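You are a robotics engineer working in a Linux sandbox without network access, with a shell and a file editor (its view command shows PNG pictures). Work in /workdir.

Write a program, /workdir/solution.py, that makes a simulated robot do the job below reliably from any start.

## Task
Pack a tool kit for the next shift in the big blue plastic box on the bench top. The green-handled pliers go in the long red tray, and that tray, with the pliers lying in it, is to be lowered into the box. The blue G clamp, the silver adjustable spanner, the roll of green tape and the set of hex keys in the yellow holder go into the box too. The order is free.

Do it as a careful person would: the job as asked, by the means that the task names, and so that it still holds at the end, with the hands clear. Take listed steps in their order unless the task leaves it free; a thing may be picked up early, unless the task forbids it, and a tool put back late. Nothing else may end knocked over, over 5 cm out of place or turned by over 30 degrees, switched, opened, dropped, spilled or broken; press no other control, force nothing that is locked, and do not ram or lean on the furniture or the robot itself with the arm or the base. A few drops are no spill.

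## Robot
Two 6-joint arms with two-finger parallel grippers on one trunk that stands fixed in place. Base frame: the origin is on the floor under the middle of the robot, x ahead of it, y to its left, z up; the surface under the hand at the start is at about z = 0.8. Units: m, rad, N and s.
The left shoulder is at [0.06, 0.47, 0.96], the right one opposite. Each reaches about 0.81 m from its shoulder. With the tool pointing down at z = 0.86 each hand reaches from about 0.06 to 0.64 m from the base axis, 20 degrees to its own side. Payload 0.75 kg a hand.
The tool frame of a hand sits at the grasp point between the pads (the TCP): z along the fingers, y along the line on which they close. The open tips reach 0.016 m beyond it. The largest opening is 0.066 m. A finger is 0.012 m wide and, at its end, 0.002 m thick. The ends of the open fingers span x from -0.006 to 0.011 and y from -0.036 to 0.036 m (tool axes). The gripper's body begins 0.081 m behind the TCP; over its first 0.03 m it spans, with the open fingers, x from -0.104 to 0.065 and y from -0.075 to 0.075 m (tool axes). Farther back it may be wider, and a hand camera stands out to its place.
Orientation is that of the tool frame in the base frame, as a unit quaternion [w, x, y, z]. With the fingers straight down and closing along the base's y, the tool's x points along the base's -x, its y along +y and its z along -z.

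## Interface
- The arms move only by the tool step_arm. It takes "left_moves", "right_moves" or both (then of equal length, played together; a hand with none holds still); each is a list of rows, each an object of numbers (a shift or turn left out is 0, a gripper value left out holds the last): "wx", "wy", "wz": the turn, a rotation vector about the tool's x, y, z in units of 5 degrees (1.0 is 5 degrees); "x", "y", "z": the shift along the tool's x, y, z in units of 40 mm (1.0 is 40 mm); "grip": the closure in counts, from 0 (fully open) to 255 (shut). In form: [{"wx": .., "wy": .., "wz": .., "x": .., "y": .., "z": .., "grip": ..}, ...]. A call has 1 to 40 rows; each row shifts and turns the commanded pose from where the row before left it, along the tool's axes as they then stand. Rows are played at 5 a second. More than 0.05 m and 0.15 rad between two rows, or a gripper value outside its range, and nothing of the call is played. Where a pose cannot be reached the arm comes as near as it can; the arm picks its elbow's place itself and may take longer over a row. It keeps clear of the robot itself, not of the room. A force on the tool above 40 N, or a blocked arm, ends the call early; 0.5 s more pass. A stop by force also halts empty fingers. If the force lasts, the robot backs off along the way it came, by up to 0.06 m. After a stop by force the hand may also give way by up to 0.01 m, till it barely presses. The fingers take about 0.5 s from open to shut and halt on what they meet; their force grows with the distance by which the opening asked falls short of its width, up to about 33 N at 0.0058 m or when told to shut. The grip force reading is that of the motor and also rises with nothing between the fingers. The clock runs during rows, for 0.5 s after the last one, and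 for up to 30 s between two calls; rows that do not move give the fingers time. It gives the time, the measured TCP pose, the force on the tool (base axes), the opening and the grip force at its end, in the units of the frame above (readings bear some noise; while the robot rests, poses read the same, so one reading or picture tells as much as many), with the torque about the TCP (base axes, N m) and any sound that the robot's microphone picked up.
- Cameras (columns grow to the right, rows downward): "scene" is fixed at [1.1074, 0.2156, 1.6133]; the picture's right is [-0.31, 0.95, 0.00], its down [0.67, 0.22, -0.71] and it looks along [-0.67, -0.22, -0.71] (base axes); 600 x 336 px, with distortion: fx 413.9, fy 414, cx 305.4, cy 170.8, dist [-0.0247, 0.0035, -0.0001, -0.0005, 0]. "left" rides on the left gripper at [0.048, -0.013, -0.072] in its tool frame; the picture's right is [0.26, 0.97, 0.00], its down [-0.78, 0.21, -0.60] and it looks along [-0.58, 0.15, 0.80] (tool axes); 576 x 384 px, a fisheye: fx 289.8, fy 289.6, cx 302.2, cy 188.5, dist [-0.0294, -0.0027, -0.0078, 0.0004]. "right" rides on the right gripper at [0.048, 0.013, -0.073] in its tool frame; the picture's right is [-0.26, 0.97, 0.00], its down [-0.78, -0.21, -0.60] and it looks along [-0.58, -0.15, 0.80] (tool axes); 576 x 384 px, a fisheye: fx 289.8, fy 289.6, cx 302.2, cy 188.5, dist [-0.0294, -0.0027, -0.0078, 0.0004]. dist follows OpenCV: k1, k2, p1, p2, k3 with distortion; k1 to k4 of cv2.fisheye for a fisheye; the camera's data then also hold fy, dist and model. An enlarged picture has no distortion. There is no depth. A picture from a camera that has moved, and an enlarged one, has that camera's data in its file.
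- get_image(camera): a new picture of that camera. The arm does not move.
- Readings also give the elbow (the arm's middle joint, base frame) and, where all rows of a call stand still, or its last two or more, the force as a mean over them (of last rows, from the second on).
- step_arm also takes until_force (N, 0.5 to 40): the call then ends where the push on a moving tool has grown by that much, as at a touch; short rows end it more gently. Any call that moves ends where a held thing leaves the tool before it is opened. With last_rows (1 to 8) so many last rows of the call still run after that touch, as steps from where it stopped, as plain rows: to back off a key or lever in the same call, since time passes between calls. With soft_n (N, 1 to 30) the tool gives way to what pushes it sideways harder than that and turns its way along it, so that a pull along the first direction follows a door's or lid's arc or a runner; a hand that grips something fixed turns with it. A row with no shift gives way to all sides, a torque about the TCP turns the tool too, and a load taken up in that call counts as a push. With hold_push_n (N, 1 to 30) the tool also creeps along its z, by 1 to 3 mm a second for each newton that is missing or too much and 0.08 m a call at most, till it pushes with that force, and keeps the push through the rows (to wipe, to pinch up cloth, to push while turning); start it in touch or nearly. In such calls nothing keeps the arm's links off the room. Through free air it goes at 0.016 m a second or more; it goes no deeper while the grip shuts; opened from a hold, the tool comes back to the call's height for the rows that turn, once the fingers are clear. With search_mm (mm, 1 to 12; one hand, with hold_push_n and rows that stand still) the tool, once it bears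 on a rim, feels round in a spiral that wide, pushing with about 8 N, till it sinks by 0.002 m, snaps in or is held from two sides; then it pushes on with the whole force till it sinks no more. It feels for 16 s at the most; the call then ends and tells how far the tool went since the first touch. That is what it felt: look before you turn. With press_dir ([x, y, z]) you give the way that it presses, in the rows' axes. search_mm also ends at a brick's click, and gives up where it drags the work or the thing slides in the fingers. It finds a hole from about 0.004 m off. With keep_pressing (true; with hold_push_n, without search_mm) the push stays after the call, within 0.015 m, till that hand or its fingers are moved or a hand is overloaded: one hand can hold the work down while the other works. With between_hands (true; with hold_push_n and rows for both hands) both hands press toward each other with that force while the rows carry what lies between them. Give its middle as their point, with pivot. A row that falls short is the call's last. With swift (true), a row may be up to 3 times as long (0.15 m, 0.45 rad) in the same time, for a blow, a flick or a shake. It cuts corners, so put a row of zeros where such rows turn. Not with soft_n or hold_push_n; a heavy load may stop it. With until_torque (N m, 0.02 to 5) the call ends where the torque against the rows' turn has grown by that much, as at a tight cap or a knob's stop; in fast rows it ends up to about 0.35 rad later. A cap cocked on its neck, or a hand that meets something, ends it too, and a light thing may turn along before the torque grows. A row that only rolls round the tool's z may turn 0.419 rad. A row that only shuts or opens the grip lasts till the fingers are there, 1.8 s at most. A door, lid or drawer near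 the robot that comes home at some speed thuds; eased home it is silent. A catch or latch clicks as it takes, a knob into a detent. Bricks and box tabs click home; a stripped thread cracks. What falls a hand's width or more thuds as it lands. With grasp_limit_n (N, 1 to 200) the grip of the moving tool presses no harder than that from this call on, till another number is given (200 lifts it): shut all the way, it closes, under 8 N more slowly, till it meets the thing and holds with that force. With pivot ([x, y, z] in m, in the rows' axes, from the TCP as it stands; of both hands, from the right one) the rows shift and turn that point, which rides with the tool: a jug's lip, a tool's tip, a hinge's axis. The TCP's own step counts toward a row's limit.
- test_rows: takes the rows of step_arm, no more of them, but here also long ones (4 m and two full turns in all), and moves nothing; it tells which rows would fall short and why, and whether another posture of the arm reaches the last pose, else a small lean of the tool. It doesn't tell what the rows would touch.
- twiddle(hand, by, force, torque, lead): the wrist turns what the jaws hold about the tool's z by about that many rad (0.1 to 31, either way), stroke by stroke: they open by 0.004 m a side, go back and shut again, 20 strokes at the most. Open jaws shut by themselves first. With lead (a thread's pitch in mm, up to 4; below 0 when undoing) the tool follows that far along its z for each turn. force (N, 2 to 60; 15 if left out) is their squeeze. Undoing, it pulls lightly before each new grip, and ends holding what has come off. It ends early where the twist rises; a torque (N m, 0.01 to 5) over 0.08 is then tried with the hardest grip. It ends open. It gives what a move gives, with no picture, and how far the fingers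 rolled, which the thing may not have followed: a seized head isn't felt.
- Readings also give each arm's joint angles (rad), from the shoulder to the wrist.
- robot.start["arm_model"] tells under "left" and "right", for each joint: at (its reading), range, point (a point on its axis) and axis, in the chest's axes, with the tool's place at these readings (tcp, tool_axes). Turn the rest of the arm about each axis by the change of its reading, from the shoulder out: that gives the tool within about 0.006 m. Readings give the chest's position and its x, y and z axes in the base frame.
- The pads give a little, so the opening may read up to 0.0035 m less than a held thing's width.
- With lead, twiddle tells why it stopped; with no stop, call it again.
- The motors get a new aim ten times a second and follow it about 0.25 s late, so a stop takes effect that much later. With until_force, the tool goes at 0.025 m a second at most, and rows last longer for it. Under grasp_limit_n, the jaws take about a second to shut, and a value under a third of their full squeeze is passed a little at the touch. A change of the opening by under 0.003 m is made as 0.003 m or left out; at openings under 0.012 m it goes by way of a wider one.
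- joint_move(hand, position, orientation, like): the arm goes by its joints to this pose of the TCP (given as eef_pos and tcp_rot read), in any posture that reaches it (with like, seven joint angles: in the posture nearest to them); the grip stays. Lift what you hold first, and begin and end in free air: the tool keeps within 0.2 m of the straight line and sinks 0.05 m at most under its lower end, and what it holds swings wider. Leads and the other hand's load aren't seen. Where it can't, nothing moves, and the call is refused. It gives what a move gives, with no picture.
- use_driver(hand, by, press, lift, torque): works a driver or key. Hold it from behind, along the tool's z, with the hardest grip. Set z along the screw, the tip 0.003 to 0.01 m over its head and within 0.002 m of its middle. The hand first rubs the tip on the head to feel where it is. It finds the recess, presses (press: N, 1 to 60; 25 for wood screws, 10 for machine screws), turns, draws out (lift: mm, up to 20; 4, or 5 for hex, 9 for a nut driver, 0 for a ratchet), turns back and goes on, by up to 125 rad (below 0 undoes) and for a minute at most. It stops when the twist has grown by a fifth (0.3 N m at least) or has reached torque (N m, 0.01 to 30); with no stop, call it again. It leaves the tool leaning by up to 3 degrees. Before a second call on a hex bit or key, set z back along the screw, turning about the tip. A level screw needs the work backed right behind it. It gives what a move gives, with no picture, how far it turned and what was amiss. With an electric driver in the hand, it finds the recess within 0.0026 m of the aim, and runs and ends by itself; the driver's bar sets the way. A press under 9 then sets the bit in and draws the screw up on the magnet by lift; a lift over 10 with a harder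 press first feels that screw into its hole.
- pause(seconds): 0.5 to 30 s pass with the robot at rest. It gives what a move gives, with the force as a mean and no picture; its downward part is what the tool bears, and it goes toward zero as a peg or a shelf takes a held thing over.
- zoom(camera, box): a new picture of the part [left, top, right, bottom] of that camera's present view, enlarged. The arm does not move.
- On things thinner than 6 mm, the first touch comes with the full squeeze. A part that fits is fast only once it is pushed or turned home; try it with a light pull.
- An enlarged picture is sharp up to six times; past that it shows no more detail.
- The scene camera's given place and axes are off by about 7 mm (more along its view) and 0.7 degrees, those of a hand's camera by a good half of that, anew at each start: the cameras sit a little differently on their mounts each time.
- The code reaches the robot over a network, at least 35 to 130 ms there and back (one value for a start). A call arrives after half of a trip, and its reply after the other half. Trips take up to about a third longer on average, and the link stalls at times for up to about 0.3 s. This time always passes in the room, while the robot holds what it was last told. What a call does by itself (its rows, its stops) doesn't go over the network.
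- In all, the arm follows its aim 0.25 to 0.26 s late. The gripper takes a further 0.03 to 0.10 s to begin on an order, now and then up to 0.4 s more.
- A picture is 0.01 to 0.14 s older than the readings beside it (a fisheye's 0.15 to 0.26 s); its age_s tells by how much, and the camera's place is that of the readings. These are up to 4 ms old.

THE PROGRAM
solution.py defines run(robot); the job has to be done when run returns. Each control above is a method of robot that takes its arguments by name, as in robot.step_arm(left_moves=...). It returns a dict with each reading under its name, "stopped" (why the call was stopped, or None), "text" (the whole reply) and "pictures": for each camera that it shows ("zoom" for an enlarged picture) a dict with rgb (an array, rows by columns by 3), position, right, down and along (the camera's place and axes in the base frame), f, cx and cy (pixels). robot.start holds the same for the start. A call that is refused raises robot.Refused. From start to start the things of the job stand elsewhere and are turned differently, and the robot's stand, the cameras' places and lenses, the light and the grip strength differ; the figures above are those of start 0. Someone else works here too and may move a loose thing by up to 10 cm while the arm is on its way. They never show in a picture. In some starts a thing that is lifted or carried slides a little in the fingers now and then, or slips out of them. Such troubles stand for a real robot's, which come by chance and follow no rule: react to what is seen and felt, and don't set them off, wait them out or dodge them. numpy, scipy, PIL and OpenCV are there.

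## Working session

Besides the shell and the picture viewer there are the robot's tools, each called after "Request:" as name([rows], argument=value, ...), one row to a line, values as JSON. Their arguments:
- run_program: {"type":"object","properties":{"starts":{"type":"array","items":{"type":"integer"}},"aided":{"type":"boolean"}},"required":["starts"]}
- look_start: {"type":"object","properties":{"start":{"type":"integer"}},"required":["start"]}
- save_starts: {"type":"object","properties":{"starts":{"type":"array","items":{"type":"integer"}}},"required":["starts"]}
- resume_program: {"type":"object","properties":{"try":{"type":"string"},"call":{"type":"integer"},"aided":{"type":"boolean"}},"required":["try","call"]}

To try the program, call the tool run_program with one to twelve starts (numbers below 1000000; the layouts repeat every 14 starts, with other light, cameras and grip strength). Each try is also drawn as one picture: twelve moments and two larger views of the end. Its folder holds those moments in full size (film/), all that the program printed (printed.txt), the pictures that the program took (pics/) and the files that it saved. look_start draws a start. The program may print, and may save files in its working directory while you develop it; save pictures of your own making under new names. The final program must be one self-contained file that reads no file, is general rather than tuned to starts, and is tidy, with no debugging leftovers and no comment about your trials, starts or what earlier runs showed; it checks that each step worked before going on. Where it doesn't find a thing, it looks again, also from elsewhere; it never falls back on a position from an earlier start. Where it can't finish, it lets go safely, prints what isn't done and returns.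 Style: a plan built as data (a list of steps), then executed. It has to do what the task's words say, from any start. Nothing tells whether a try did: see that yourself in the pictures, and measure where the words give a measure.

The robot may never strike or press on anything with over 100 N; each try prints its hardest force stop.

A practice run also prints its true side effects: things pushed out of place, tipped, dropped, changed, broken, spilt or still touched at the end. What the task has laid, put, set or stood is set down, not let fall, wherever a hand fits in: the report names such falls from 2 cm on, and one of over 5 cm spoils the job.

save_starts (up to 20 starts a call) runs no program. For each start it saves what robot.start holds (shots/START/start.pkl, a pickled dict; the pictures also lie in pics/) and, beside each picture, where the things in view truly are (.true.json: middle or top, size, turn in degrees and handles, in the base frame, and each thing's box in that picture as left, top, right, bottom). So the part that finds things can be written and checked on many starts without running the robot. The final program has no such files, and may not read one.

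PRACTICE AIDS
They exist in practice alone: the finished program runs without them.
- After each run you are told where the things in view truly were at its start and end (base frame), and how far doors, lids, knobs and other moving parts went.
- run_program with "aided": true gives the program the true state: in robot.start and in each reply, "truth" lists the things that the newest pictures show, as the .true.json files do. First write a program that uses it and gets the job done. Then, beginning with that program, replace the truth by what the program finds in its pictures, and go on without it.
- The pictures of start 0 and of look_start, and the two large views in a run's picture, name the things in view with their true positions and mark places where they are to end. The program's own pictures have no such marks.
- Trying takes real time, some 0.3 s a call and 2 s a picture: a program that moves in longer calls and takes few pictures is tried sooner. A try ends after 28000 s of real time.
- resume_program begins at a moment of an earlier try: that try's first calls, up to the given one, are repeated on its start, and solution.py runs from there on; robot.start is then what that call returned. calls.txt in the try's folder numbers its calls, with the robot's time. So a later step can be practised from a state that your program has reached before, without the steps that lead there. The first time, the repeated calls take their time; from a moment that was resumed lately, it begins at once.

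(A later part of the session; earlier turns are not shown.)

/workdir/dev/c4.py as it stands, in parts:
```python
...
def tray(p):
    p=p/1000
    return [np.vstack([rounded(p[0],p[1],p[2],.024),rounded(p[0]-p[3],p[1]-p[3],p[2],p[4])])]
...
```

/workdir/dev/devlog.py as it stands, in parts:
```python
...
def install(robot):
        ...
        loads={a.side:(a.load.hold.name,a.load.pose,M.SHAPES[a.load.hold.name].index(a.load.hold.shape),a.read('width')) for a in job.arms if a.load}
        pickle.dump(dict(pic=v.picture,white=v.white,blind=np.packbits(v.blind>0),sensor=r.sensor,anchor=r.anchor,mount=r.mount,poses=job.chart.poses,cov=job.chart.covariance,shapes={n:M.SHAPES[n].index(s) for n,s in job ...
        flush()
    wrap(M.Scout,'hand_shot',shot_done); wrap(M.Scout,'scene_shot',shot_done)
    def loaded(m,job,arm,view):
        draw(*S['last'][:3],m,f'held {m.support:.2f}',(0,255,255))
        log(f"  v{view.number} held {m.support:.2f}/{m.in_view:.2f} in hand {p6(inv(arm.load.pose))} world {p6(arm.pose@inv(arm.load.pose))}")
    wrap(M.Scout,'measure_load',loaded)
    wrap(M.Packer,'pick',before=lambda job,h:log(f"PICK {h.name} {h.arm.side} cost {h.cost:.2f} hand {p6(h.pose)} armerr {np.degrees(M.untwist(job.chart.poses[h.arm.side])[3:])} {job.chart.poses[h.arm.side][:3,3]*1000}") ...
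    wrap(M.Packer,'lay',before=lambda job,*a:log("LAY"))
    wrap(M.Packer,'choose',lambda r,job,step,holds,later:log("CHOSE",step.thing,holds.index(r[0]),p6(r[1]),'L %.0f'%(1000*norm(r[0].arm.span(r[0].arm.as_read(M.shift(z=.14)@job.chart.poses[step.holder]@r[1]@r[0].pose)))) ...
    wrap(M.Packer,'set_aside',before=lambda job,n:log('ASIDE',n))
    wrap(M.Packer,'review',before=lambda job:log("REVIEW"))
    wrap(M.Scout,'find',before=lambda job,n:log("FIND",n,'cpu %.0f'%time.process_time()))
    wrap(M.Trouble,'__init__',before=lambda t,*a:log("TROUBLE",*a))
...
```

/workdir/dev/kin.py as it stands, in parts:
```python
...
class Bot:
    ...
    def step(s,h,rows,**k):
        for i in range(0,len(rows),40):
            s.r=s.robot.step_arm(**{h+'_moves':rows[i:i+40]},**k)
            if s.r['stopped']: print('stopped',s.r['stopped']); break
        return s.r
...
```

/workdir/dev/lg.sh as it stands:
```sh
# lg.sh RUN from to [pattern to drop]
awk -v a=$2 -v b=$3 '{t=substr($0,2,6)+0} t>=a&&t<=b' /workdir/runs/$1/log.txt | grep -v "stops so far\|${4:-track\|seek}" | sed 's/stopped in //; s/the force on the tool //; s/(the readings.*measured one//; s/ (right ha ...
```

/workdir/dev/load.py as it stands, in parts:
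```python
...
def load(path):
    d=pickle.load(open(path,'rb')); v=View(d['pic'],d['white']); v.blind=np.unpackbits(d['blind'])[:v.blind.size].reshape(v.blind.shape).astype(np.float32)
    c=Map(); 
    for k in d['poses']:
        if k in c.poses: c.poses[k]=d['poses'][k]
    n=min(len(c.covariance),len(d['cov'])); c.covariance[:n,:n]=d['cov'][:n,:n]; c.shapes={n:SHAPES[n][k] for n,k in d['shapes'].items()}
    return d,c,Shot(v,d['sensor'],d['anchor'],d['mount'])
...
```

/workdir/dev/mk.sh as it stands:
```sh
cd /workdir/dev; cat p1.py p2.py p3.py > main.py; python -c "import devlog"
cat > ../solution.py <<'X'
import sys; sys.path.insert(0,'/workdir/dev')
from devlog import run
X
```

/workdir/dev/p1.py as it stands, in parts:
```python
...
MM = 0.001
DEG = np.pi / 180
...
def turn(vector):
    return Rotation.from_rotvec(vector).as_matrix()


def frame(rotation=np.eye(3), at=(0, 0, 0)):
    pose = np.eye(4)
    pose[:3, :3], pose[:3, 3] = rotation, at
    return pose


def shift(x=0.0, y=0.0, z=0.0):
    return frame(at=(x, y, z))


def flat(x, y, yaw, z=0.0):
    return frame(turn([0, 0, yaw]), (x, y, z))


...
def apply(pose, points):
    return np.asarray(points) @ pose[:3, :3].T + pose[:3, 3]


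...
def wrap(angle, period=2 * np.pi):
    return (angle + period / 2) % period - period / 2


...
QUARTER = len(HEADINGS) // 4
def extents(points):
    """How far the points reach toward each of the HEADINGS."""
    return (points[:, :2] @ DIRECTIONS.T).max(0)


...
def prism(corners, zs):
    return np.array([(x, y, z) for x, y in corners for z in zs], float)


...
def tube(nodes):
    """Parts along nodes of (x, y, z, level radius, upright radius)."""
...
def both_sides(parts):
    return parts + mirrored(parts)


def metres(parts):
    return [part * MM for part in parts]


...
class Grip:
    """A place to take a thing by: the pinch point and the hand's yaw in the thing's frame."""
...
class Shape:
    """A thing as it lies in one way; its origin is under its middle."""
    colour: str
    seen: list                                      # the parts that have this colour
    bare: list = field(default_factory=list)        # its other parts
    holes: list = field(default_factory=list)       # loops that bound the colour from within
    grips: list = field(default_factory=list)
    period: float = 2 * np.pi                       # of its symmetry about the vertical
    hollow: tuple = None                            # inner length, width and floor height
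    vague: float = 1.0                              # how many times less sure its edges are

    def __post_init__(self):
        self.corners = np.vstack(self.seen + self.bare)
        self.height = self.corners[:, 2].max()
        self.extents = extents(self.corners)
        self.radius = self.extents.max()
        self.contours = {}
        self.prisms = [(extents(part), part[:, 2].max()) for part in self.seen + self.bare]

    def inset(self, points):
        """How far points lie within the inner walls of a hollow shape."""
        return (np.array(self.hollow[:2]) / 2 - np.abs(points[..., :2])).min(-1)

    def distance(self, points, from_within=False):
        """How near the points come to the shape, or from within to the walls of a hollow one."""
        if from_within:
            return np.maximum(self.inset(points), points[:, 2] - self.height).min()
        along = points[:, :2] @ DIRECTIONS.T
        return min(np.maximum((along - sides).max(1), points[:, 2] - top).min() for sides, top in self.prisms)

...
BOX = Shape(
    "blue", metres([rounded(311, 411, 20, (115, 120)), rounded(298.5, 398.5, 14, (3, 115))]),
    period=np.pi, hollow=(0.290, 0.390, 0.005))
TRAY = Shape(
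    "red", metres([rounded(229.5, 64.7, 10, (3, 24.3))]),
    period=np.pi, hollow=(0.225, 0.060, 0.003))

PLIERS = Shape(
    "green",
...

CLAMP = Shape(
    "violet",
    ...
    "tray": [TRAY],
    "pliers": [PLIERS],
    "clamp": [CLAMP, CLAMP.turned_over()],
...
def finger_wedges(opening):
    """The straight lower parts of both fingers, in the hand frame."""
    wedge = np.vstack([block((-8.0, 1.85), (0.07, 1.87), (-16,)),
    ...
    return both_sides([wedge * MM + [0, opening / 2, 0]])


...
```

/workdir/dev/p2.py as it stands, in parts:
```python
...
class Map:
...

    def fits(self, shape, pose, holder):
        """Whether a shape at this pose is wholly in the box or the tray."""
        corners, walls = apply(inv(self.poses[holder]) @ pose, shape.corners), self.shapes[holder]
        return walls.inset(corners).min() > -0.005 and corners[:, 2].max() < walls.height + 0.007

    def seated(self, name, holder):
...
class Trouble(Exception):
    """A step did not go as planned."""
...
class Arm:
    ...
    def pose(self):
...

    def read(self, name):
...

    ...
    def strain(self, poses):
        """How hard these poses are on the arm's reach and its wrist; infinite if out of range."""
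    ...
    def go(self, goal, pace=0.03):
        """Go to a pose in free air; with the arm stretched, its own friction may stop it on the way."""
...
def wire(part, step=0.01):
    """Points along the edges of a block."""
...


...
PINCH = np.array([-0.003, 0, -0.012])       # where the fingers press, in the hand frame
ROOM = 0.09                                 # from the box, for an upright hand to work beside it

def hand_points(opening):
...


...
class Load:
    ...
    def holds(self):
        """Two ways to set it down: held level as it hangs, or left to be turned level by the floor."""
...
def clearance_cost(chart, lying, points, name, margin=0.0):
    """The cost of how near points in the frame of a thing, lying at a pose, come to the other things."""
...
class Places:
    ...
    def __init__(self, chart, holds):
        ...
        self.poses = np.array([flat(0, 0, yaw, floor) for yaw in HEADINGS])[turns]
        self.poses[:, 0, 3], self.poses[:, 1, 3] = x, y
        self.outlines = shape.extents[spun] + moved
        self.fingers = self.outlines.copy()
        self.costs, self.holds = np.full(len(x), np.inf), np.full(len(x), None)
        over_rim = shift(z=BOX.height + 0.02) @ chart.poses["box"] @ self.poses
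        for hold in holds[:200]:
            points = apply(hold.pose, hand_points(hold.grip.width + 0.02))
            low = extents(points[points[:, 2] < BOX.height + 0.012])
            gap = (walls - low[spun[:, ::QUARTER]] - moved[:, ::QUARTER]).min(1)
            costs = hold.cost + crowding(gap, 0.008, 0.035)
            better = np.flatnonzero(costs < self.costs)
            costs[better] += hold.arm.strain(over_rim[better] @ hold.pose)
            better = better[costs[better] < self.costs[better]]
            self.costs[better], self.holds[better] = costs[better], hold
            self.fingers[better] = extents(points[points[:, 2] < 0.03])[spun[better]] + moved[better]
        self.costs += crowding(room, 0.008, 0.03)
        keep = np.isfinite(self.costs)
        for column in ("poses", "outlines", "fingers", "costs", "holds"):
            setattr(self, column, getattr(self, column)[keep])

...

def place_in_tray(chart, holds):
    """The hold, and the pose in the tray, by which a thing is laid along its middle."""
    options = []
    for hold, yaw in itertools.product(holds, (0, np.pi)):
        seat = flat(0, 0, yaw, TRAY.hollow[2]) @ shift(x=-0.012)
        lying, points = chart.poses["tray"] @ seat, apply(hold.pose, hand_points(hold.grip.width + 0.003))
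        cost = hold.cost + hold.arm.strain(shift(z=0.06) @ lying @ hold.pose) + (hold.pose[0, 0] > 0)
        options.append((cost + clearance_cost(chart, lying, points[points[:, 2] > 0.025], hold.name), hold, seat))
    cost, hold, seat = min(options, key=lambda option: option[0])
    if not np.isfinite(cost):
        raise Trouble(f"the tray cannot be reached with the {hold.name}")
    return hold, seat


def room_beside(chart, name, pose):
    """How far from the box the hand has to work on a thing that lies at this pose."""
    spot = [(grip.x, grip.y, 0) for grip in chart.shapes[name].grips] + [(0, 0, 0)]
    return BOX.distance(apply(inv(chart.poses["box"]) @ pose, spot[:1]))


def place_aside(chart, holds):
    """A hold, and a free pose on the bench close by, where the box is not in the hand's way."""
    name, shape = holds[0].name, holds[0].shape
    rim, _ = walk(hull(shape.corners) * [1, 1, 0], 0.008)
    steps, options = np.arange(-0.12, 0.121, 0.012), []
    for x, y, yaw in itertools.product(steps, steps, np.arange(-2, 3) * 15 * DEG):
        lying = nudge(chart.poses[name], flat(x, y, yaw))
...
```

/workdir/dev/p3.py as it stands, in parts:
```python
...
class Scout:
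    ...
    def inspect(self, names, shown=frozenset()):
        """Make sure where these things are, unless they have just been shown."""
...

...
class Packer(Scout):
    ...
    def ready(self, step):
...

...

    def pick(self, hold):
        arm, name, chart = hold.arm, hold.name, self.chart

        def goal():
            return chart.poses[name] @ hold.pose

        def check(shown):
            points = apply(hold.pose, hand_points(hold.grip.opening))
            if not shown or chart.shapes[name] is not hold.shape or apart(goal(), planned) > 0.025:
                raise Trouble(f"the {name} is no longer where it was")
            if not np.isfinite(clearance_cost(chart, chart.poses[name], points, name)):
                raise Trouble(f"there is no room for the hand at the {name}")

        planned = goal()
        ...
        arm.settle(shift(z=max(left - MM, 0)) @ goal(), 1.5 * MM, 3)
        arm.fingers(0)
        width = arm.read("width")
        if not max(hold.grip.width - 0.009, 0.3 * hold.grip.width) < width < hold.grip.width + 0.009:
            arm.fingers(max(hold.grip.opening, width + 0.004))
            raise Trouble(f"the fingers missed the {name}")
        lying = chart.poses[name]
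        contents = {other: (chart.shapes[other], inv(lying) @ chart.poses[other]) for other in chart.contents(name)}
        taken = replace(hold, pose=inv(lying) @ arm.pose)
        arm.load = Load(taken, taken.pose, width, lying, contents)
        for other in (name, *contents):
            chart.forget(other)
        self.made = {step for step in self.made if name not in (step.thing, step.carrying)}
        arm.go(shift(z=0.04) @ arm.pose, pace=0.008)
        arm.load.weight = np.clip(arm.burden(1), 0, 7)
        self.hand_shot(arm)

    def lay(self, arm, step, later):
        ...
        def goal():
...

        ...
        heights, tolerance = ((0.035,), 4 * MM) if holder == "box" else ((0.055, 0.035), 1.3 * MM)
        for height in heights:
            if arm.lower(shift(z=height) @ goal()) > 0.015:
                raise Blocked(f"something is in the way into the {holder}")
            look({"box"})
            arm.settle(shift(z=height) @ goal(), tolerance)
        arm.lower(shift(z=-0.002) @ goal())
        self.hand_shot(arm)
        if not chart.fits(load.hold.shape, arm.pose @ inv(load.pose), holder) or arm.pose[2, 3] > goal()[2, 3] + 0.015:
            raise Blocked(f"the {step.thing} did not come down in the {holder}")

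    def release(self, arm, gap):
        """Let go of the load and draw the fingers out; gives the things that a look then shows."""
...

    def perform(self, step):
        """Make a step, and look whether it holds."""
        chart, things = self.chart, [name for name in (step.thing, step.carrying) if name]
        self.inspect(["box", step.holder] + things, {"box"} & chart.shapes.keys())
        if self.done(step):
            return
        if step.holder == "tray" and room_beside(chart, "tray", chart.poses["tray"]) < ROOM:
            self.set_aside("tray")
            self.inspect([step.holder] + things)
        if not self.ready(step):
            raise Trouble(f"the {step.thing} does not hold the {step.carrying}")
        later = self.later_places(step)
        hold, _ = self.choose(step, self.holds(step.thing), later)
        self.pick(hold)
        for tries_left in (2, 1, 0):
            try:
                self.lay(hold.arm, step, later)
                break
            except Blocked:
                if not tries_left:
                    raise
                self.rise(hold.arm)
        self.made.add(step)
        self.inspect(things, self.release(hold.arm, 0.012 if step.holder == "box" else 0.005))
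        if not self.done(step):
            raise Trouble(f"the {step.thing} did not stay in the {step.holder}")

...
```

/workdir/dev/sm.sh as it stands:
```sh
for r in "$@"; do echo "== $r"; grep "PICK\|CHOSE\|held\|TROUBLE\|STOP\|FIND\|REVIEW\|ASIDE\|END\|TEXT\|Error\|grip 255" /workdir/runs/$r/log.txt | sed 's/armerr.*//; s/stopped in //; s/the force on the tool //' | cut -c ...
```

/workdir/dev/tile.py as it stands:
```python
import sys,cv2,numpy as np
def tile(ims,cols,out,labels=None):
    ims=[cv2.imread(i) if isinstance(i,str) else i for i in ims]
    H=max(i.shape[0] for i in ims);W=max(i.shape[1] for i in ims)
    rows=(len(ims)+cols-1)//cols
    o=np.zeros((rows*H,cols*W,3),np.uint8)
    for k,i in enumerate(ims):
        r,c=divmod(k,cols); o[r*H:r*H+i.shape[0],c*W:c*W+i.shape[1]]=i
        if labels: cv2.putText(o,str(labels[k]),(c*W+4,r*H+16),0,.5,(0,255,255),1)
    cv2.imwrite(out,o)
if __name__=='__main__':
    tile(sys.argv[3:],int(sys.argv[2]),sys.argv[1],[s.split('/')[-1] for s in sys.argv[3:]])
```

```bash
cd /workdir/dev && python - <<'E'
import re
def sub(f,a,b,n=1):
    s=open(f).read(); assert s.count(a)>=1,(f,a); assert n!=1 or s.count(a)==1,(f,a,s.count(a)); open(f,'w').write(s.replace(a,b))
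s=open('p1.py').read()
a=s.index('PLIERS = Shape('); b=s.index('CLAMP = Shape(')
s=s[:a]+'''
def pliers(angle, **details):
    """The pliers, opened by so many degrees."""
    handle = tube([(x, y, 8.5, r, 1.25 * r) for x, y, r in (
        (-80, 20.5, 6.5), (-60, 21, 6.5), (-40, 21, 6.5), (-15, 18.5, 6.8), (9, 14.8, 8.2))])
    steel = [prism([(16, 0), (16, 18), (36, 11.5), (36, 0)], (3, 14)),
             prism([(36, 0), (36, -11.5), (68, -12), (87, -5), (87, 0)], (2, 15))]
    swing = shift(x=45) @ flat(0, 0, -angle / 2 * DEG) @ shift(x=-45)
    seen, bare = (metres(both_sides([apply(swing, part) for part in parts])) for parts in (handle, steel))
    return Shape("green", seen, bare, **details)


PLIERS = pliers(0, grips=[
    Grip(0.010, 0, 0, 0.047, 0.066, 0.003, pitch=25, roll=0),
    Grip(0.010, 0, 0, 0.047, 0.056, 0.003, 2.0, pitch=25, roll=0),
    Grip(0.030, 0, 0, 0.032, 0.040, 0.004, 12.0, pitch=25, roll=0)])

OPEN_PLIERS = [pliers(angle, shut=PLIERS, grips=[Grip(0.026 + angle / 5000, 0, 0, 0.033, 0.066, 0.003, roll=8)])
               for angle in range(6, 43, 4)]

'''+s[b:]
open('p1.py','w').write(s)
sub('p1.py','''    vague: float = 1.0                              # how many times less sure its edges are
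''','''    vague: float = 1.0                              # how many times less sure its edges are
    shut: "Shape" = None                            # what a squeeze makes of it, if it lies open
''')
sub('p1.py','"pliers": [PLIERS],','"pliers": [PLIERS, *OPEN_PLIERS],')
sub('p2.py','''    def fits(self, shape, pose, holder):
        """Whether a shape at this pose is wholly in the box or the tray."""
        corners, walls = apply(inv(self.poses[holder]) @ pose, shape.corners), self.shapes[holder]
        return walls.inset(corners).min() > -0.005 and corners[:, 2].max() < walls.height + 0.007
''','''    def fits(self, shape, pose, holder, proud=0.007):
        """Whether a shape at this pose is in the box or the tray, standing no more than so proud of its rim."""
        corners, walls = apply(inv(self.poses[holder]) @ pose, shape.corners), self.shapes[holder]
        return walls.inset(corners).min() > -0.005 and corners[:, 2].max() < walls.height + proud
''')
sub('p2.py','''            low = extents(points[points[:, 2] < BOX.height + 0.012])
''','''            heights = points[:, 2] - max(points[:, 2].min() - 0.02, 0)
            low = extents(points[heights < BOX.height + 0.012])
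''')
sub('p2.py','extents(points[points[:, 2] < 0.03])[spun[better]]','extents(points[heights < 0.03])[spun[better]]')
s=open('p2.py').read()
a=s.index('def place_in_tray('); b=s.index('def room_beside(')
s=s[:a]+'''def place_in_tray(chart, holds):
    """The hold, and the pose in the tray, by which a thing is laid along its middle.

    Where the fingers would not fit between the walls, the thing is set on its rear end with its front raised.
    """
    options = []
    for hold in holds:
        fingers = np.vstack([wire(part, MM) for part in finger_wedges(hold.grip.width + GAPS["tray"])])
        rear = hold.shape.extents[2 * QUARTER] - 0.006
        for tilt in np.arange(0, 12, 0.5) * DEG:
            raised = shift(x=-0.012 - rear, z=TRAY.hollow[2]) @ frame(turn([0, -tilt, 0])) @ shift(x=rear)
            if TRAY.distance(apply(raised @ hold.pose, fingers), from_within=True) > 0:
                break
        points = apply(raised @ hold.pose, hand_points(hold.grip.width))
        for yaw in (0, np.pi):
            lying = chart.poses["tray"] @ flat(0, 0, yaw)
            cost = hold.cost + hold.arm.strain(shift(z=0.06) @ lying @ raised @ hold.pose) + (hold.pose[0, 0] > 0)
            cost += clearance_cost(chart, lying, points[points[:, 2] > 0.04], hold.name)
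            options.append((cost, hold, flat(0, 0, yaw) @ raised))
    cost, hold, seat = min(options, key=lambda option: option[0])
    if not np.isfinite(cost):
        raise Trouble(f"the tray cannot be reached with the {hold.name}")
    return hold, seat


'''+s[b:]
open('p2.py','w').write(s)
sub('p2.py','''ROOM = 0.09 ''','''GAPS = {"box": 0.012, "tray": 0.005}        # by how much the fingers open to let go in there
ROOM = 0.09 ''')
sub('p3.py','''    def pick(self, hold):
        arm, name''','''    def grasp(self, hold):
        """Bring the hand down on a thing, watching it on the way, and shut the fingers on it."""
        arm, name''')
sub('p3.py','taken = replace(hold, pose=inv(lying) @ arm.pose)','taken = replace(hold, shape=hold.shape.shut or hold.shape, pose=inv(lying) @ arm.pose)')
sub('p3.py','''        arm.go(shift(z=0.04) @ arm.pose, pace=0.008)
        arm.load.weight''','''
    def pick(self, hold):
        arm = hold.arm
        self.grasp(hold)
        arm.go(shift(z=0.04) @ arm.pose, pace=0.008)
        arm.load.weight''')
sub('p3.py','''        if not chart.fits(load.hold.shape, arm.pose @ inv(load.pose), holder) or arm.pose[2, 3] > goal()[2, 3] + 0.015:
''','''        inside = chart.fits(load.hold.shape, arm.pose @ inv(load.pose), holder, proud=0.035)
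        if not inside or arm.pose[2, 3] > goal()[2, 3] + 0.015:
''')
sub('p3.py','''    def perform(self, step):''','''    def squeeze(self, name):
        """Shut a thing that lies open, where it lies."""
        hold = self.holds(name)[0]
        self.grasp(hold)
        self.inspect([name], self.release(hold.arm, 0.012))
        if self.chart.shapes[name].shut:
            raise Trouble(f"the {name} did not stay shut")

    def perform(self, step):''')
sub('p3.py','''        if not self.ready(step):
            raise Trouble(f"the {step.thing} does not hold''','''        if chart.shapes[step.thing].shut:
            self.squeeze(step.thing)
        if not self.ready(step):
            raise Trouble(f"the {step.thing} does not hold''')
sub('p3.py','self.release(hold.arm, 0.012 if step.holder == "box" else 0.005))','self.release(hold.arm, GAPS[step.holder]))')
sub('devlog.py',"wrap(M.Packer,'pick',before","wrap(M.Packer,'grasp',before")
E
sh mk.sh; cat plan2.py
```

```text
from plan import *
ims=[]; import os; ASIDE=os.environ.get("ASIDE")
for s in (map(int,sys.argv[1:]) if sys.argv[1:] else range(14)):
    job=setup(s); c=job.chart; out=[]; t=time.process_time()
    for step in PLAN:
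        try:
            for n in ([step.holder] if step.holder=='tray' else ['clamp'] if step.thing=='tray' and ASIDE else []):
                if room_beside(c,n,c.poses[n])<ROOM:
                    h,P=place_aside(c,holds_on(c,job.arms,n)); out.append(f'ASIDE {n} {desc(h)} {((P-c.poses[n])[:2,3]*1000).round()} {np.degrees(wrap(yaw_of(P)-yaw_of(c.poses[n]))):.0f}'); c.poses[n]=P
            hold,seat=job.choose(step,holds_on(c,job.arms,step.thing),job.later_places(step))
        except Trouble as e: out.append(str(e)); continue
        new=c.poses[step.holder]@seat
        P=new@hold.pose
        gap=BOX.distance(apply(inv(c.poses['box'])@P,hand_points(hold.grip.width+.012)),step.holder=='box')
        out.append(f"{step.thing[:4]}: {desc(hold)} L{norm(hold.arm.span(c.poses[step.thing]@hold.pose))*1000:.0f}/{norm(hold.arm.span(shift(z=.14)@P))*1000:.0f} b{gap*1000:.0f}"+(f" T{place_in_box.total:.0f}" if step.holder=='box' else ''))
        if step.carrying: c.poses['pliers']=new@inv(c.poses['tray'])@c.poses['pliers']
        c.poses[step.thing]=new; job.made.add(step)
    print(s,' | '.join(out),all(map(job.done,PLAN)),'%.0fs'%(time.process_time()-t))
    im=np.full((300,240,3),255,np.uint8)
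    for n in c.shapes:
        for part in c.shapes[n].seen+c.shapes[n].bare:
            p=hull(apply(shift(*-c.poses['box'][:3,3])@c.poses[n],part)); cv2.polylines(im,[np.c_[120-p[:,1]*650,150-p[:,0]*650].astype(np.int32)],True,(0,0,0))
    ims.append(im)
tile(ims,7,'t.png')
```

```bash
cd /workdir/dev && cat plan.py | head -40; time python plan2.py 2>&1 | cut -c1-210
```

```text
from load import *
import json,sys,time
NAMES={'parts tote':'box','pin tray':'tray','pliers':'pliers','g clamp':'clamp','adjustable spanner':'spanner','insulating tape':'tape','hex key set':'hex keys'}
def truth(s):
    T={}
    for k in (s,s+14,s+28):
        for f in glob.glob(f'../shots/{k}/pics/*.true.json'):
            d=json.load(open(f))
            for t in (d if isinstance(d,list) else d['things']):
                if t['name'] in NAMES: T.setdefault(NAMES[t['name']],t)
    return T
class R:
    Refused=KeyError
    def __init__(s,k): s.start=pickle.load(open(f'../shots/{k}/start.pkl','rb'))
def setup(s):
    job=Packer(R(s),PLAN); T=truth(s)
    for n in SHAPES:
        if n in T: job.chart.put(n,SHAPES[n][0],tpose(T[n],n),JUST_LAID)
        else: print('missing',n)
    return job
def desc(h):
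    e=Rotation.from_matrix(h.pose[:3,:3]).as_euler('ZYX',degrees=True)
    return f"{h.arm.side[0]} g({h.grip.x*1000:.0f},{h.grip.y*1000:.0f}) p{e[1]:.0f} r{e[2]:.0f} c{h.cost:.1f}"
if __name__=='__main__':
  for s in range(14):
    job=setup(s); c=job.chart; out=[]
    for n in SHAPES:
        if n=='box' or n not in c.shapes: continue
        hs=holds_on(c,job.arms,n)
        if not hs: out.append(n+': NONE'); continue
        h=hs[0]; P=c.poses[n]@h.pose
        gap=BOX.distance(apply(inv(c.poses['box'])@P,hand_points(h.grip.opening)))
        out.append(f"{n[:4]}: {desc(h)} L{norm(h.arm.span(P))*1000:.0f} b{gap*1000:.0f}")
    print(s,' | '.join(out))
0 plie: l g(10,0) p-18 r0 c0.6 L280/563 b27 | tray: l g(9,-31) p-25 r-8 c4.4 L433/542 b19 T18 | clam: r g(14,39) p-25 r0 c2.3 L330/565 b25 T32 | span: r g(18,1) p-25 r8 c2.4 L311/546 b52 T34 | hex : l g(0,0) p-
1 ASIDE tray l g(10,31) p0 r0 c0.2 [96. 36.] 30 | plie: l g(10,0) p0 r0 c0.0 L259/524 b39 | tray: l g(-9,31) p-18 r0 c3.1 L376/493 b32 T49 | clam: r g(-36,6) p-38 r16 c7.3 L420/577 b36 T119 | span: r g(18,1) p-
2 plie: l g(10,0) p0 r0 c0.0 L303/450 b78 | tray: l g(19,-31) p-25 r0 c3.8 L388/550 b17 T35 | clam: r g(14,39) p-18 r8 c3.0 L420/577 b8 T109 | span: r g(18,1) p-32 r0 c1.3 L270/568 b33 T94 | hex : l g(0,0) p-32
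3 plie: l g(10,0) p-10 r0 c0.3 L396/465 b19 | tray: l g(19,-31) p-10 r-8 c4.2 L346/538 b19 T23 | clam: r g(14,39) p-18 r24 c2.2 L350/563 b47 T70 | span: r g(18,1) p-18 r8 c2.2 L378/573 b19 T64 | hex : l g(0,0) 
4 plie: l g(10,0) p0 r0 c0.0 L365/508 b28 | tray: l g(-39,31) p-25 r0 c5.0 L307/560 b15 T101 | clam: r g(-36,6) p-10 r-16 c7.0 L339/580 b11 T137 | span: r g(18,1) p38 r0 c1.9 L489/586 b9 T125 | hex : l g(0,0) p
5 plie: l g(10,0) p-10 r0 c0.3 L380/428 b14 | tray: l g(-19,31) p-10 r-8 c4.2 L307/522 b19 T28 | clam: r g(-36,6) p-38 r16 c7.6 L333/583 b21 T72 | span: r g(18,1) p-25 r0 c0.5 L259/556 b48 T55 | hex : l g(0,0) 
6 ASIDE tray l g(0,31) p-10 r0 c0.1 [-0. 36.] 0 | plie: l g(10,0) p0 r0 c0.1 L410/503 b29 | tray: l g(-39,-31) p-32 r0 c6.5 L307/565 b17 T38 | clam: r g(-36,6) p-25 r-0 c5.2 L368/583 b17 T87 | span: r g(18,1) p
7 plie: l g(10,0) p10 r0 c0.7 L284/457 b46 | tray: l g(-9,-31) p-25 r0 c4.2 L279/585 b28 T26 | clam: r g(14,39) p-18 r8 c0.9 L265/549 b12 T43 | span: r g(18,1) p-32 r0 c0.7 L428/540 b19 T54 | hex : l g(0,0) p0 
8 plie: l g(10,0) p0 r0 c0.0 L341/465 b34 | tray: l g(-9,31) p-18 r0 c3.4 L417/534 b19 T33 | clam: r g(-36,6) p-38 r16 c7.0 L525/579 b39 T52 | span: r g(18,1) p-18 r0 c0.2 L405/535 b24 T57 | hex : l g(0,0) p-10
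9 ASIDE tray l g(0,-31) p10 r0 c0.2 [-60.  48.] -30 | plie: l g(10,0) p-10 r0 c0.2 L235/444 b31 | tray: l g(9,31) p-18 r0 c3.5 L316/443 b31 T17 | clam: r g(14,39) p0 r0 c0.0 L338/540 b25 T55 | span: r g(18,1) p
10 ASIDE tray l g(0,-31) p0 r0 c0.0 [-0. 24.] 0 | plie: l g(10,0) p0 r0 c0.0 L313/487 b36 | tray: l g(9,-31) p-18 r0 c3.1 L331/519 b19 T73 | clam: r g(-36,6) p-38 r16 c7.4 L423/584 b21 T139 | span: r g(18,1) p-
11 plie: l g(10,0) p0 r0 c0.5 L323/486 b88 | tray: l g(9,-31) p-32 r-8 c5.8 L297/565 b24 T24 | clam: r g(-36,6) p32 r0 c4.7 L302/554 b38 T32 | span: r g(18,1) p-18 r0 c0.2 L319/540 b27 T49 | hex : l g(0,0) p-32
12 plie: l g(10,0) p0 r0 c0.0 L452/465 b42 | tray: l g(-39,-31) p25 r0 c4.5 L529/560 b17 T20 | clam: r g(14,39) p-32 r0 c1.5 L317/568 b25 T42 | span: r g(18,1) p32 r-8 c2.6 L485/564 b59 T25 | hex : l g(0,0) p18
13 ASIDE tray l g(0,31) p-10 r0 c0.9 [-72.  48.] -30 | plie: l g(10,0) p-10 r0 c0.2 L433/467 b30 | tray: l g(-19,31) p-10 r-8 c4.2 L382/546 b17 T32 | clam: r g(-36,6) p-32 r-8 c6.2 L448/571 b12 T86 | span: r g(
real	5m28.900s
user	5m45.254s
sys	0m1.082s
```

Request:
run_program(starts=[2,7], aided=true)

```text
start 2: the program ran to its end; ended at 1001 s after 518 calls; force stops 2, the hardest at 40 N; side effects: none; picture: runs/013_start2/film.png
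truly, at the start (base frame, m): pliers middle [0.349, 0.45, 0.808], turned 26.0 degrees; pin tray middle [0.456, 0.314, 0.812], turned 7.0 degrees; parts tote middle [0.48, 0.0, 0.86], turned -90.0 degrees; g clamp middle [0.453, -0.276, 0.813], turned -24.0 degrees; adjustable spanner middle [0.402, -0.443, 0.808], turned -26.0 degrees; insulating tape middle [0.622, -0.382, 0.809], turned -172.0 degrees; hex key set middle [0.664, 0.295, 0.814], turned 106.0 degrees
truly, at the end (base frame, m): pliers middle [0.399, 0.091, 0.816], turned -1.0 degrees; pin tray middle [0.424, 0.098, 0.816], turned -1.0 degrees; parts tote middle [0.48, 0.0, 0.86], turned -90.0 degrees; g clamp middle [0.558, -0.057, 0.817], turned 15.0 degrees; adjustable spanner middle [0.389, -0.051, 0.812], turned 131.0 degrees; insulating tape middle [0.424, 0.024, 0.813], turned 175.0 degrees; hex key set middle [0.483, -0.006, 0.818], turned 64.0 degrees
truly, parts that move: emergency stop slides from 0 (shut) to 8 (open) mm: -0 at the start, -0 to -0 on the way, -0 at the end
Trouble: the pliers did not stay in the tray.
Trouble: the tray cannot be reached.
Trouble: the tray slipped out of the fingers.
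Trouble: the hex keys is no longer where it was.
The kit is packed.

start 7: the program ran to its end; ended at 2291 s after 1090 calls; force stops 5, the hardest at 45 N; side effects: adjustable spanner was dropped, not set down; adjustable spanner was let fall 13 cm into its place; picture: runs/013_start7/film.png
truly, at the start (base frame, m): pliers middle [0.338, 0.546, 0.808], turned -38.0 degrees; pin tray middle [0.375, 0.329, 0.812], turned -2.0 degrees; parts tote middle [0.444, 0.05, 0.86], turned -90.0 degrees; g clamp middle [0.315, -0.223, 0.813], turned -159.0 degrees; adjustable spanner middle [0.548, -0.347, 0.808], turned -16.0 degrees; insulating tape middle [0.665, -0.242, 0.809], turned -80.0 degrees; hex key set middle [0.594, 0.37, 0.814], turned -47.0 degrees
truly, at the end (base frame, m): pliers middle [0.305, 0.041, 0.816], turned 89.0 degrees; pin tray middle [0.297, 0.066, 0.816], turned -91.0 degrees; parts tote middle [0.444, 0.046, 0.86], turned -90.0 degrees; g clamp middle [0.584, 0.076, 0.817], turned 94.0 degrees; adjustable spanner middle [0.546, -0.166, 0.822], turned 3.0 degrees; insulating tape middle [0.434, 0.063, 0.813], turned 13.0 degrees; hex key set middle [0.417, 0.121, 0.818], turned 43.0 degrees
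Trouble: the pliers did not stay in the tray.
Trouble: the left arm was stopped: stopped in row 8 (left hand): the force on the tool passed its limit at 45 N (the readings are from after the stop); the commanded pose is now the measured one.
Trouble: the left arm was stopped: stopped in row 3 (left hand): the force on the tool passed its limit at 40 N (the readings are from after the stop); the commanded pose is now the measured one.
Trouble: the clamp slipped out of the fingers.
Trouble: the clamp slipped out of the fingers.
Trouble: the clamp slipped out of the fingers.
Trouble: the spanner is no longer where it was.
Trouble: the spanner is no longer where it was.
Trouble: the spanner is no longer where it was.
Trouble: the pliers cannot be found.
Trouble: the tray cannot be found.
Trouble: the tray cannot be found.
Trouble: the tray is no longer where it was.
Trouble: the clamp is no longer where it was.
Trouble: the fingers missed the clamp.
Trouble: the fingers missed the clamp.
Trouble: the spanner slipped out of the fingers.
Trouble: the spanner slipped out of the fingers.
Trouble: the fingers missed the spanner.
Trouble: the clamp slipped out of the fingers.
Trouble: the clamp slipped out of the fingers.
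Trouble: the fingers missed the clamp.
Trouble: the spanner slipped out of the fingers.
Trouble: the spanner cannot be reached.
Trouble: the spanner cannot be found.
Not done: the clamp into the box, the spanner into the box.
```

```bash
cd /workdir/dev && sh sm.sh 013_start2 | cut -c1-140 | head -90
```

```text
== 013_start2
[  10.5] FIND tray cpu 55
[  43.8] CHOSE pliers 0 (-13.0 0.0 15.6 | 0.0 -9.0 yaw 0.0) L 453
[  43.8] PICK pliers left cost 0.00 hand (13.0 0.0 19.0 | 0.0 0.0 yaw 0.0) 
[  74.5]    #36 l2 F [-11   0   0] w 47.1 grip 255 gf 32.9
[  77.7]   v16 held 0.99/0.50 in hand (-12.0 0.0 -19.5 | -1.9 0.8 yaw -0.1) world (345.9 459.9 837.8 | -1.9 0.8 yaw 25.4)
[  77.7] CHOSE pliers 0 (-13.2 0.0 17.0 | 0.0 -10.0 yaw 0.0) L 454
[  84.9]   v18 held 1.00/0.50 in hand (-12.0 -0.4 -20.3 | -3.7 -2.2 yaw 0.2) world (443.5 313.0 964.1 | -1.3 -12.7 yaw 6.8)
[  95.9]   v19 held 0.98/0.51 in hand (-11.7 -0.5 -20.4 | -4.8 -2.1 yaw 0.2) world (445.0 313.3 871.0 | -1.1 -9.9 yaw 7.3)
[ 103.0]   v21 held 0.98/0.51 in hand (-11.8 -0.6 -20.1 | -5.0 -2.5 yaw 0.2) world (443.7 314.5 852.2 | 0.2 -10.3 yaw 7.1)
[ 109.5]   v23 held 1.00/0.50 in hand (-12.5 -0.2 -19.5 | -3.2 0.3 yaw 0.3) world (442.7 314.7 813.9 | 1.9 -7.2 yaw 7.4)
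[ 123.9] TROUBLE the pliers did not stay in the tray
[ 124.9] FIND tray cpu 62
[ 231.7] FIND pliers cpu 99
[ 426.8]    TEXT ['heard: thud, thud']
[ 481.3] ASIDE tray
[ 481.3] TROUBLE the tray cannot be reached
[ 481.3] FIND tray cpu 287
[ 506.4] FIND tray cpu 289
[ 507.9] CHOSE tray 179 (60.0 -48.0 5.0 | 0.0 0.0 yaw -105.0) L 582
[ 507.9] PICK tray left cost 4.35 hand (-2.7 -31.0 24.8 | 0.0 -32.0 yaw 0.0) 
[ 548.2]    #223 l2 F [ 0 -5  5] w 2.0 grip 255 gf 33.3
[ 550.5]    TEXT ['row 8 (left hand): the held thing left the tool; the commanded pose is now the measured one']
[ 550.5] TROUBLE the tray slipped out of the fingers
[ 554.4] FIND tray cpu 298
[ 557.9] CHOSE tray 172 (96.0 60.0 5.0 | 0.0 0.0 yaw -90.0) L 569
[ 557.9] PICK tray left cost 4.31 hand (9.4 -32.7 25.6 | 7.5 -25.1 yaw 1.8) 
[ 594.2]    #255 l2 F [-1  4  5] w 2.0 grip 255 gf 33.1
[ 597.4]   v77 held 1.00/0.15 in hand (-15.8 31.0 -20.2 | -0.8 19.2 yaw 0.0) world (293.2 366.1 842.2 | 6.2 -5.8 yaw 3.8)
[ 597.4] CHOSE tray 1 (96.0 60.0 5.0 | 0.0 0.0 yaw -90.0) L 557
[ 609.5]   v79 held 1.00/0.15 in hand (-15.9 31.0 -20.1 | -0.5 19.1 yaw 0.4) world (423.0 95.9 960.6 | 7.3 -5.9 yaw 0.2)
[ 622.1]   v80 held 1.00/0.15 in hand (-15.9 31.1 -20.0 | -0.3 18.9 yaw 0.4) world (424.7 99.5 838.8 | 7.3 -6.5 yaw -0.1)
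[ 627.6]   v81 held 1.00/0.14 in hand (-16.3 31.3 -19.0 | -0.9 24.8 yaw -0.4) world (424.0 98.2 809.7 | 6.6 -0.6 yaw -1.0)
[ 636.6] FIND clamp cpu 311
[ 644.1] CHOSE clamp 37 (-48.0 -60.0 5.0 | 0.0 0.0 yaw -75.0) L 577
[ 644.1] PICK clamp right cost 4.04 hand (10.4 35.7 25.7 | 14.3 -32.4 yaw 4.6) 
[ 673.8]    #308 r2 F [1 4 6] w 20.6 grip 255 gf 32.9
[ 677.0]   v87 held 0.95/0.61 in hand (-17.5 -40.6 -7.7 | -16.5 29.9 yaw 4.4) world (453.2 -279.1 834.3 | -5.5 -1.8 yaw -17.5)
[ 677.0] CHOSE clamp 1 (-60.0 -72.0 5.0 | 0.0 0.0 yaw -75.0) L 581
[ 688.6]   v89 held 0.86/0.62 in hand (-17.7 -40.7 -7.6 | -16.8 29.7 yaw 4.0) world (554.0 -57.6 957.5 | -4.6 -3.7 yaw 14.6)
[ 690.6]    #317 r7 F [-14 -13  -8] w 20.6 STOP row 5 (right hand): passed its limit at 40 N (the readings are from after the stop); the com
[ 692.0]    #318 r4 F [-3 -4 -3] w 20.6 STOP row 4 (right hand): passed its limit at 40 N (the readings are from after the stop); the comman
[ 702.2]   v90 held 0.81/0.62 in hand (-17.7 -41.0 -8.4 | -16.4 28.7 yaw 4.5) world (556.7 -61.8 843.1 | -4.0 -5.1 yaw 15.1)
[ 707.9]   v91 held 0.88/0.61 in hand (-17.6 -41.1 -8.2 | -15.8 30.5 yaw 4.9) world (556.7 -59.1 807.5 | -3.3 -3.5 yaw 15.4)
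[ 717.1] FIND spanner cpu 320
[ 722.6] CHOSE spanner 2 (-48.0 96.0 5.0 | 0.0 0.0 yaw -45.0) L 554
[ 722.6] PICK spanner right cost 0.06 hand (18.9 1.0 15.1 | 0.0 -10.0 yaw 0.0) 
[ 753.4]    #362 r2 F [-2  2 12] w 25.3 grip 255 gf 33.2
[ 756.6]   v97 held 0.71/0.38 in hand (-25.6 -2.0 -15.6 | -0.3 9.5 yaw 1.2) world (412.1 -444.1 841.2 | 0.0 -1.6 yaw -22.3)
[ 756.6] CHOSE spanner 1 (-48.0 96.0 5.0 | 0.0 0.0 yaw 45.0) L 564
[ 771.0]   v99 held 0.72/0.50 in hand (-22.6 -3.3 -27.9 | 0.2 2.9 yaw 3.9) world (382.8 -44.7 940.2 | -0.2 -6.6 yaw 137.6)
[ 785.2]   v100 held 0.73/0.50 in hand (-21.6 -3.0 -28.1 | 0.7 4.0 yaw 3.5) world (384.1 -46.2 837.0 | 0.1 -6.5 yaw 134.7)
[ 789.4]   v101 held 0.72/0.50 in hand (-22.5 -2.9 -28.0 | 1.3 5.3 yaw 3.9) world (386.0 -47.7 799.6 | 0.6 -5.4 yaw 135.7)
[ 799.8] FIND spanner cpu 329
[ 804.5] FIND hex keys cpu 330
[ 813.6] CHOSE hex keys 15 (-12.0 -12.0 5.0 | 0.0 0.0 yaw -45.0) L 573
[ 813.6] PICK hex keys left cost 2.20 hand (0.4 6.0 36.3 | 29.0 -18.8 yaw -175.1) 
[ 830.6] TROUBLE the hex keys is no longer where it was
[ 834.2] FIND hex keys cpu 334
[ 838.5] CHOSE hex keys 23 (-12.0 0.0 5.0 | 0.0 0.0 yaw -45.0) L 555
[ 838.5] PICK hex keys left cost 2.20 hand (0.4 6.0 36.3 | 29.0 -18.8 yaw -175.1) 
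[ 864.0]    #432 l2 F [ 5 -1  8] w 40.6 grip 255 gf 33.6
[ 867.2]   v112 held 0.67/0.68 in hand (-10.4 -5.2 -39.7 | 9.2 -14.7 yaw 176.7) world (673.2 297.7 834.6 | -20.3 2.8 yaw 110.3)
[ 867.2] CHOSE hex keys 1 (0.0 0.0 5.0 | 0.0 0.0 yaw -30.0) L 573
[ 877.6]   v114 held 0.68/0.67 in hand (-9.9 -4.8 -41.1 | 7.3 -12.1 yaw 177.5) world (488.4 -3.2 964.5 | -23.2 5.2 yaw 60.3)
[ 890.9]   v115 held 0.66/0.64 in hand (-9.6 -4.3 -41.2 | 6.1 -11.6 yaw 178.0) world (488.5 -6.4 843.1 | -23.4 6.6 yaw 60.5)
[ 897.0]   v116 held 0.66/0.68 in hand (-11.6 -3.7 -39.7 | 6.8 -19.2 yaw 177.7) world (488.5 -7.2 808.9 | -23.0 -0.5 yaw 61.0)
[ 907.0] FIND tape cpu 342
[ 917.1] CHOSE tape 34 (24.0 60.0 5.0 | 0.0 0.0 yaw -90.0) L 536
[ 917.1] PICK tape right cost 0.51 hand (8.7 -22.7 22.8 | -0.0 -32.0 yaw 30.0) 
[ 944.4]    #485 r2 F [-17   0   2] w 14.5 grip 255 gf 32.8
[ 947.7]   v122 held 1.00/0.43 in hand (-12.2 22.6 -20.4 | -16.8 27.4 yaw -30.7) world (621.9 -381.9 837.7 | -0.4 -0.3 yaw -1.8)
[ 947.7] CHOSE tape 0 (24.0 60.0 5.0 | 0.0 0.0 yaw -105.0) L 548
[ 957.8]   v124 held 0.95/0.47 in hand (-6.5 23.5 -29.6 | -7.5 9.4 yaw -36.4) world (435.0 27.2 944.0 | 11.2 -17.5 yaw -20.7)
[ 972.6]   v125 held 0.94/0.47 in hand (-6.4 23.6 -30.2 | -7.4 9.7 yaw -35.8) world (421.2 25.1 838.4 | 0.1 -0.1 yaw -14.4)
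[ 977.0]   v126 held 0.75/0.47 in hand (-6.7 23.5 -29.2 | -7.7 10.3 yaw -35.5) world (424.0 23.2 805.1 | -0.1 0.0 yaw -15.1)
[ 987.9] REVIEW
[ 992.1] FIND spanner cpu 348
[1000.8] END cpu 349 calls 518 views 130
```

View /workdir/runs/013_start2/film.png

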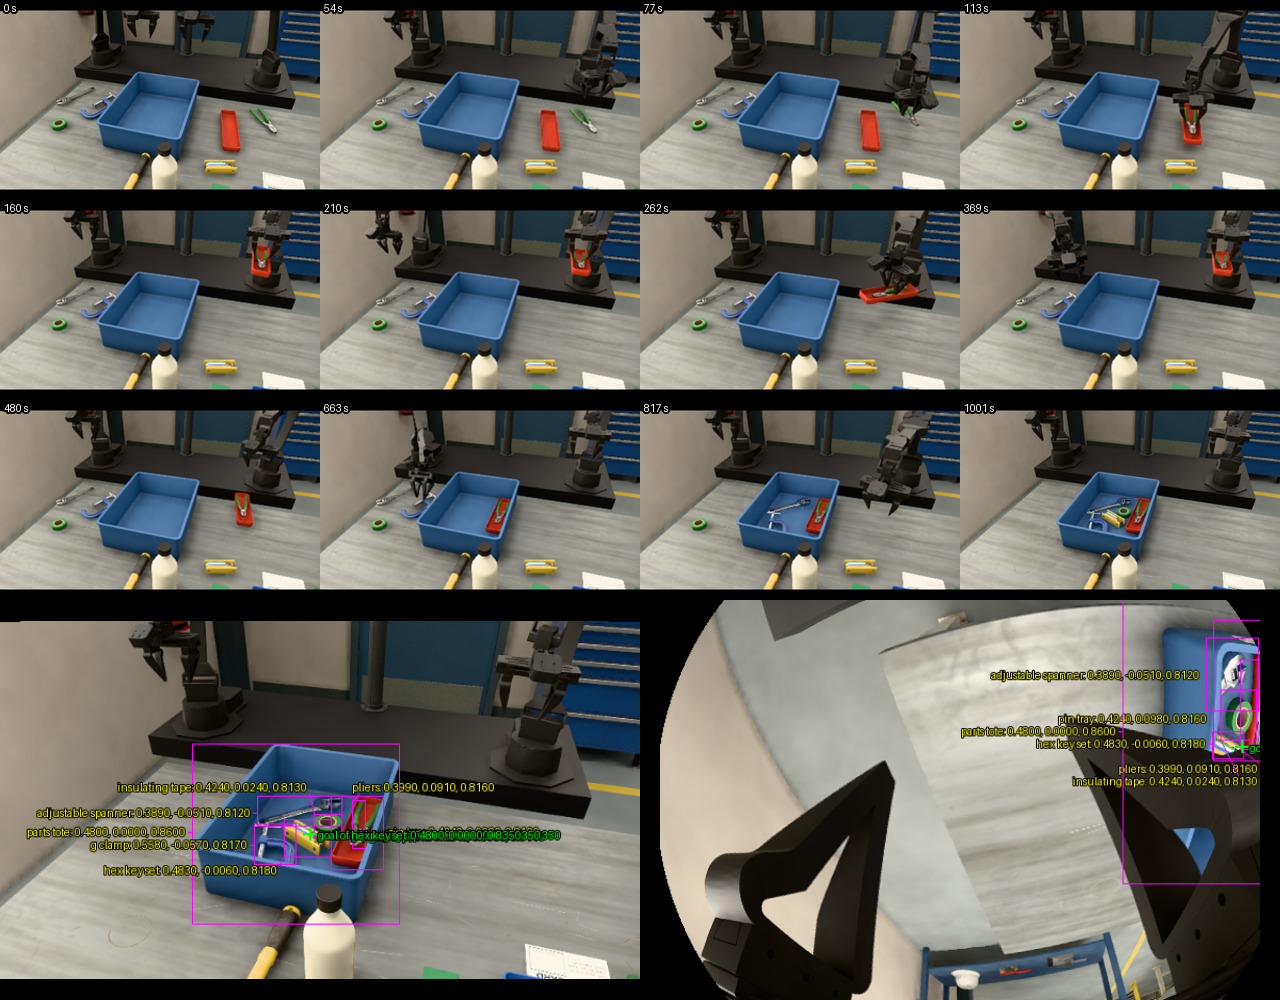

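```bash
cd /workdir/dev && sh lg.sh 013_start2 102 126 "seek\|box\|hex" | cut -c1-160; python tile.py t.png 2 ../runs/013_start2/ov/02[1345].jpg
```

```text
[ 103.0]   v21 held 0.98/0.51 in hand (-11.8 -0.6 -20.1 | -5.0 -2.5 yaw 0.2) world (443.7 314.5 852.2 | 0.2 -10.3 yaw 7.1)
[ 103.0]   v21 left track tray 1.00/0.15 FAIL (456.7 316.0 800.3 | 0.1 -0.0 yaw 6.9) err [0.7 2.  0.3] yaw -0.1
[ 103.0]   v22 scene track tray 1.00/0.69 ok (456.6 315.9 800.3 | 0.1 -0.0 yaw 6.9) err [0.6 1.9 0.3] yaw -0.1
[ 105.6]    #62 l4 F [ 3 -3  5] w 46.9 -> (453.3 314.1 861.7 | 5.4 -7.7 yaw 7.2) miss [-0.3 -0.1  0.8] 0.3 L422 b1.6/-11.2
[ 107.0]    #63 l4 F [ 3 -3  5] w 46.9 -> (452.9 314.1 849.3 | 5.2 -7.6 yaw 7.2) miss [-0.  -0.1  0.6] 0.2 L420 b2.0/-10.9
[ 108.4]    #64 l4 F [-5  2  1] w 46.9 -> (452.6 314.1 836.8 | 5.1 -7.5 yaw 7.2) miss [ 0.3  0.2 -1.8] 0.1 L418 b-1.0/-13.9
[ 109.5]   v23 held 1.00/0.50 in hand (-12.5 -0.2 -19.5 | -3.2 0.3 yaw 0.3) world (442.7 314.7 813.9 | 1.9 -7.2 yaw 7.4)
[ 111.2]    #67 l2 F [ 4 -1  2] w 49.1 grip 54 gf 0.1
[ 113.4]    #68 l8 F [  0   0 -12] w 49.1 -> (452.7 314.4 874.7 | 5.2 -7.5 yaw 7.2) miss [-2.2  1.3 -7.6] 1.0 L425 b15.8/2.9
[ 114.5]   v24 left track tray 0.53/0.56 FAIL (456.6 315.9 800.3 | 0.1 -0.0 yaw 6.9) err [  4.6   1.9 -32.7] yaw 0.9
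[ 114.5]   v24 left track pliers 1.00/0.56 FAIL (442.7 315.2 803.3 | 0.0 0.0 yaw 7.6) err [  4.7   0.7 -31.7] yaw 0.6
[ 114.5]   v24 adopt pliers (443.9 317.1 830.8 | 1.4 0.1 yaw 7.2) err [ 5.8  2.7 -4.3] yaw 0.2
[ 118.1]    #71 l10 F [ -1   0 -12] w 49.1 -> (451.2 316.0 978.0 | 5.6 -7.3 yaw 7.2) miss [-0.8  0.1 -0.9] 0.2 L465 b15.2/2.3
[ 123.9]    #72 l2 F [ 1 -1 -8] w 49.8 grip 0 gf 0.0
[ 123.9] TROUBLE the pliers did not stay in the tray
[ 124.9]    #73 l2 F [ 1 -1 -9] w 49.8 grip 0 gf 0.0
[ 124.9] FIND tray cpu 62
```

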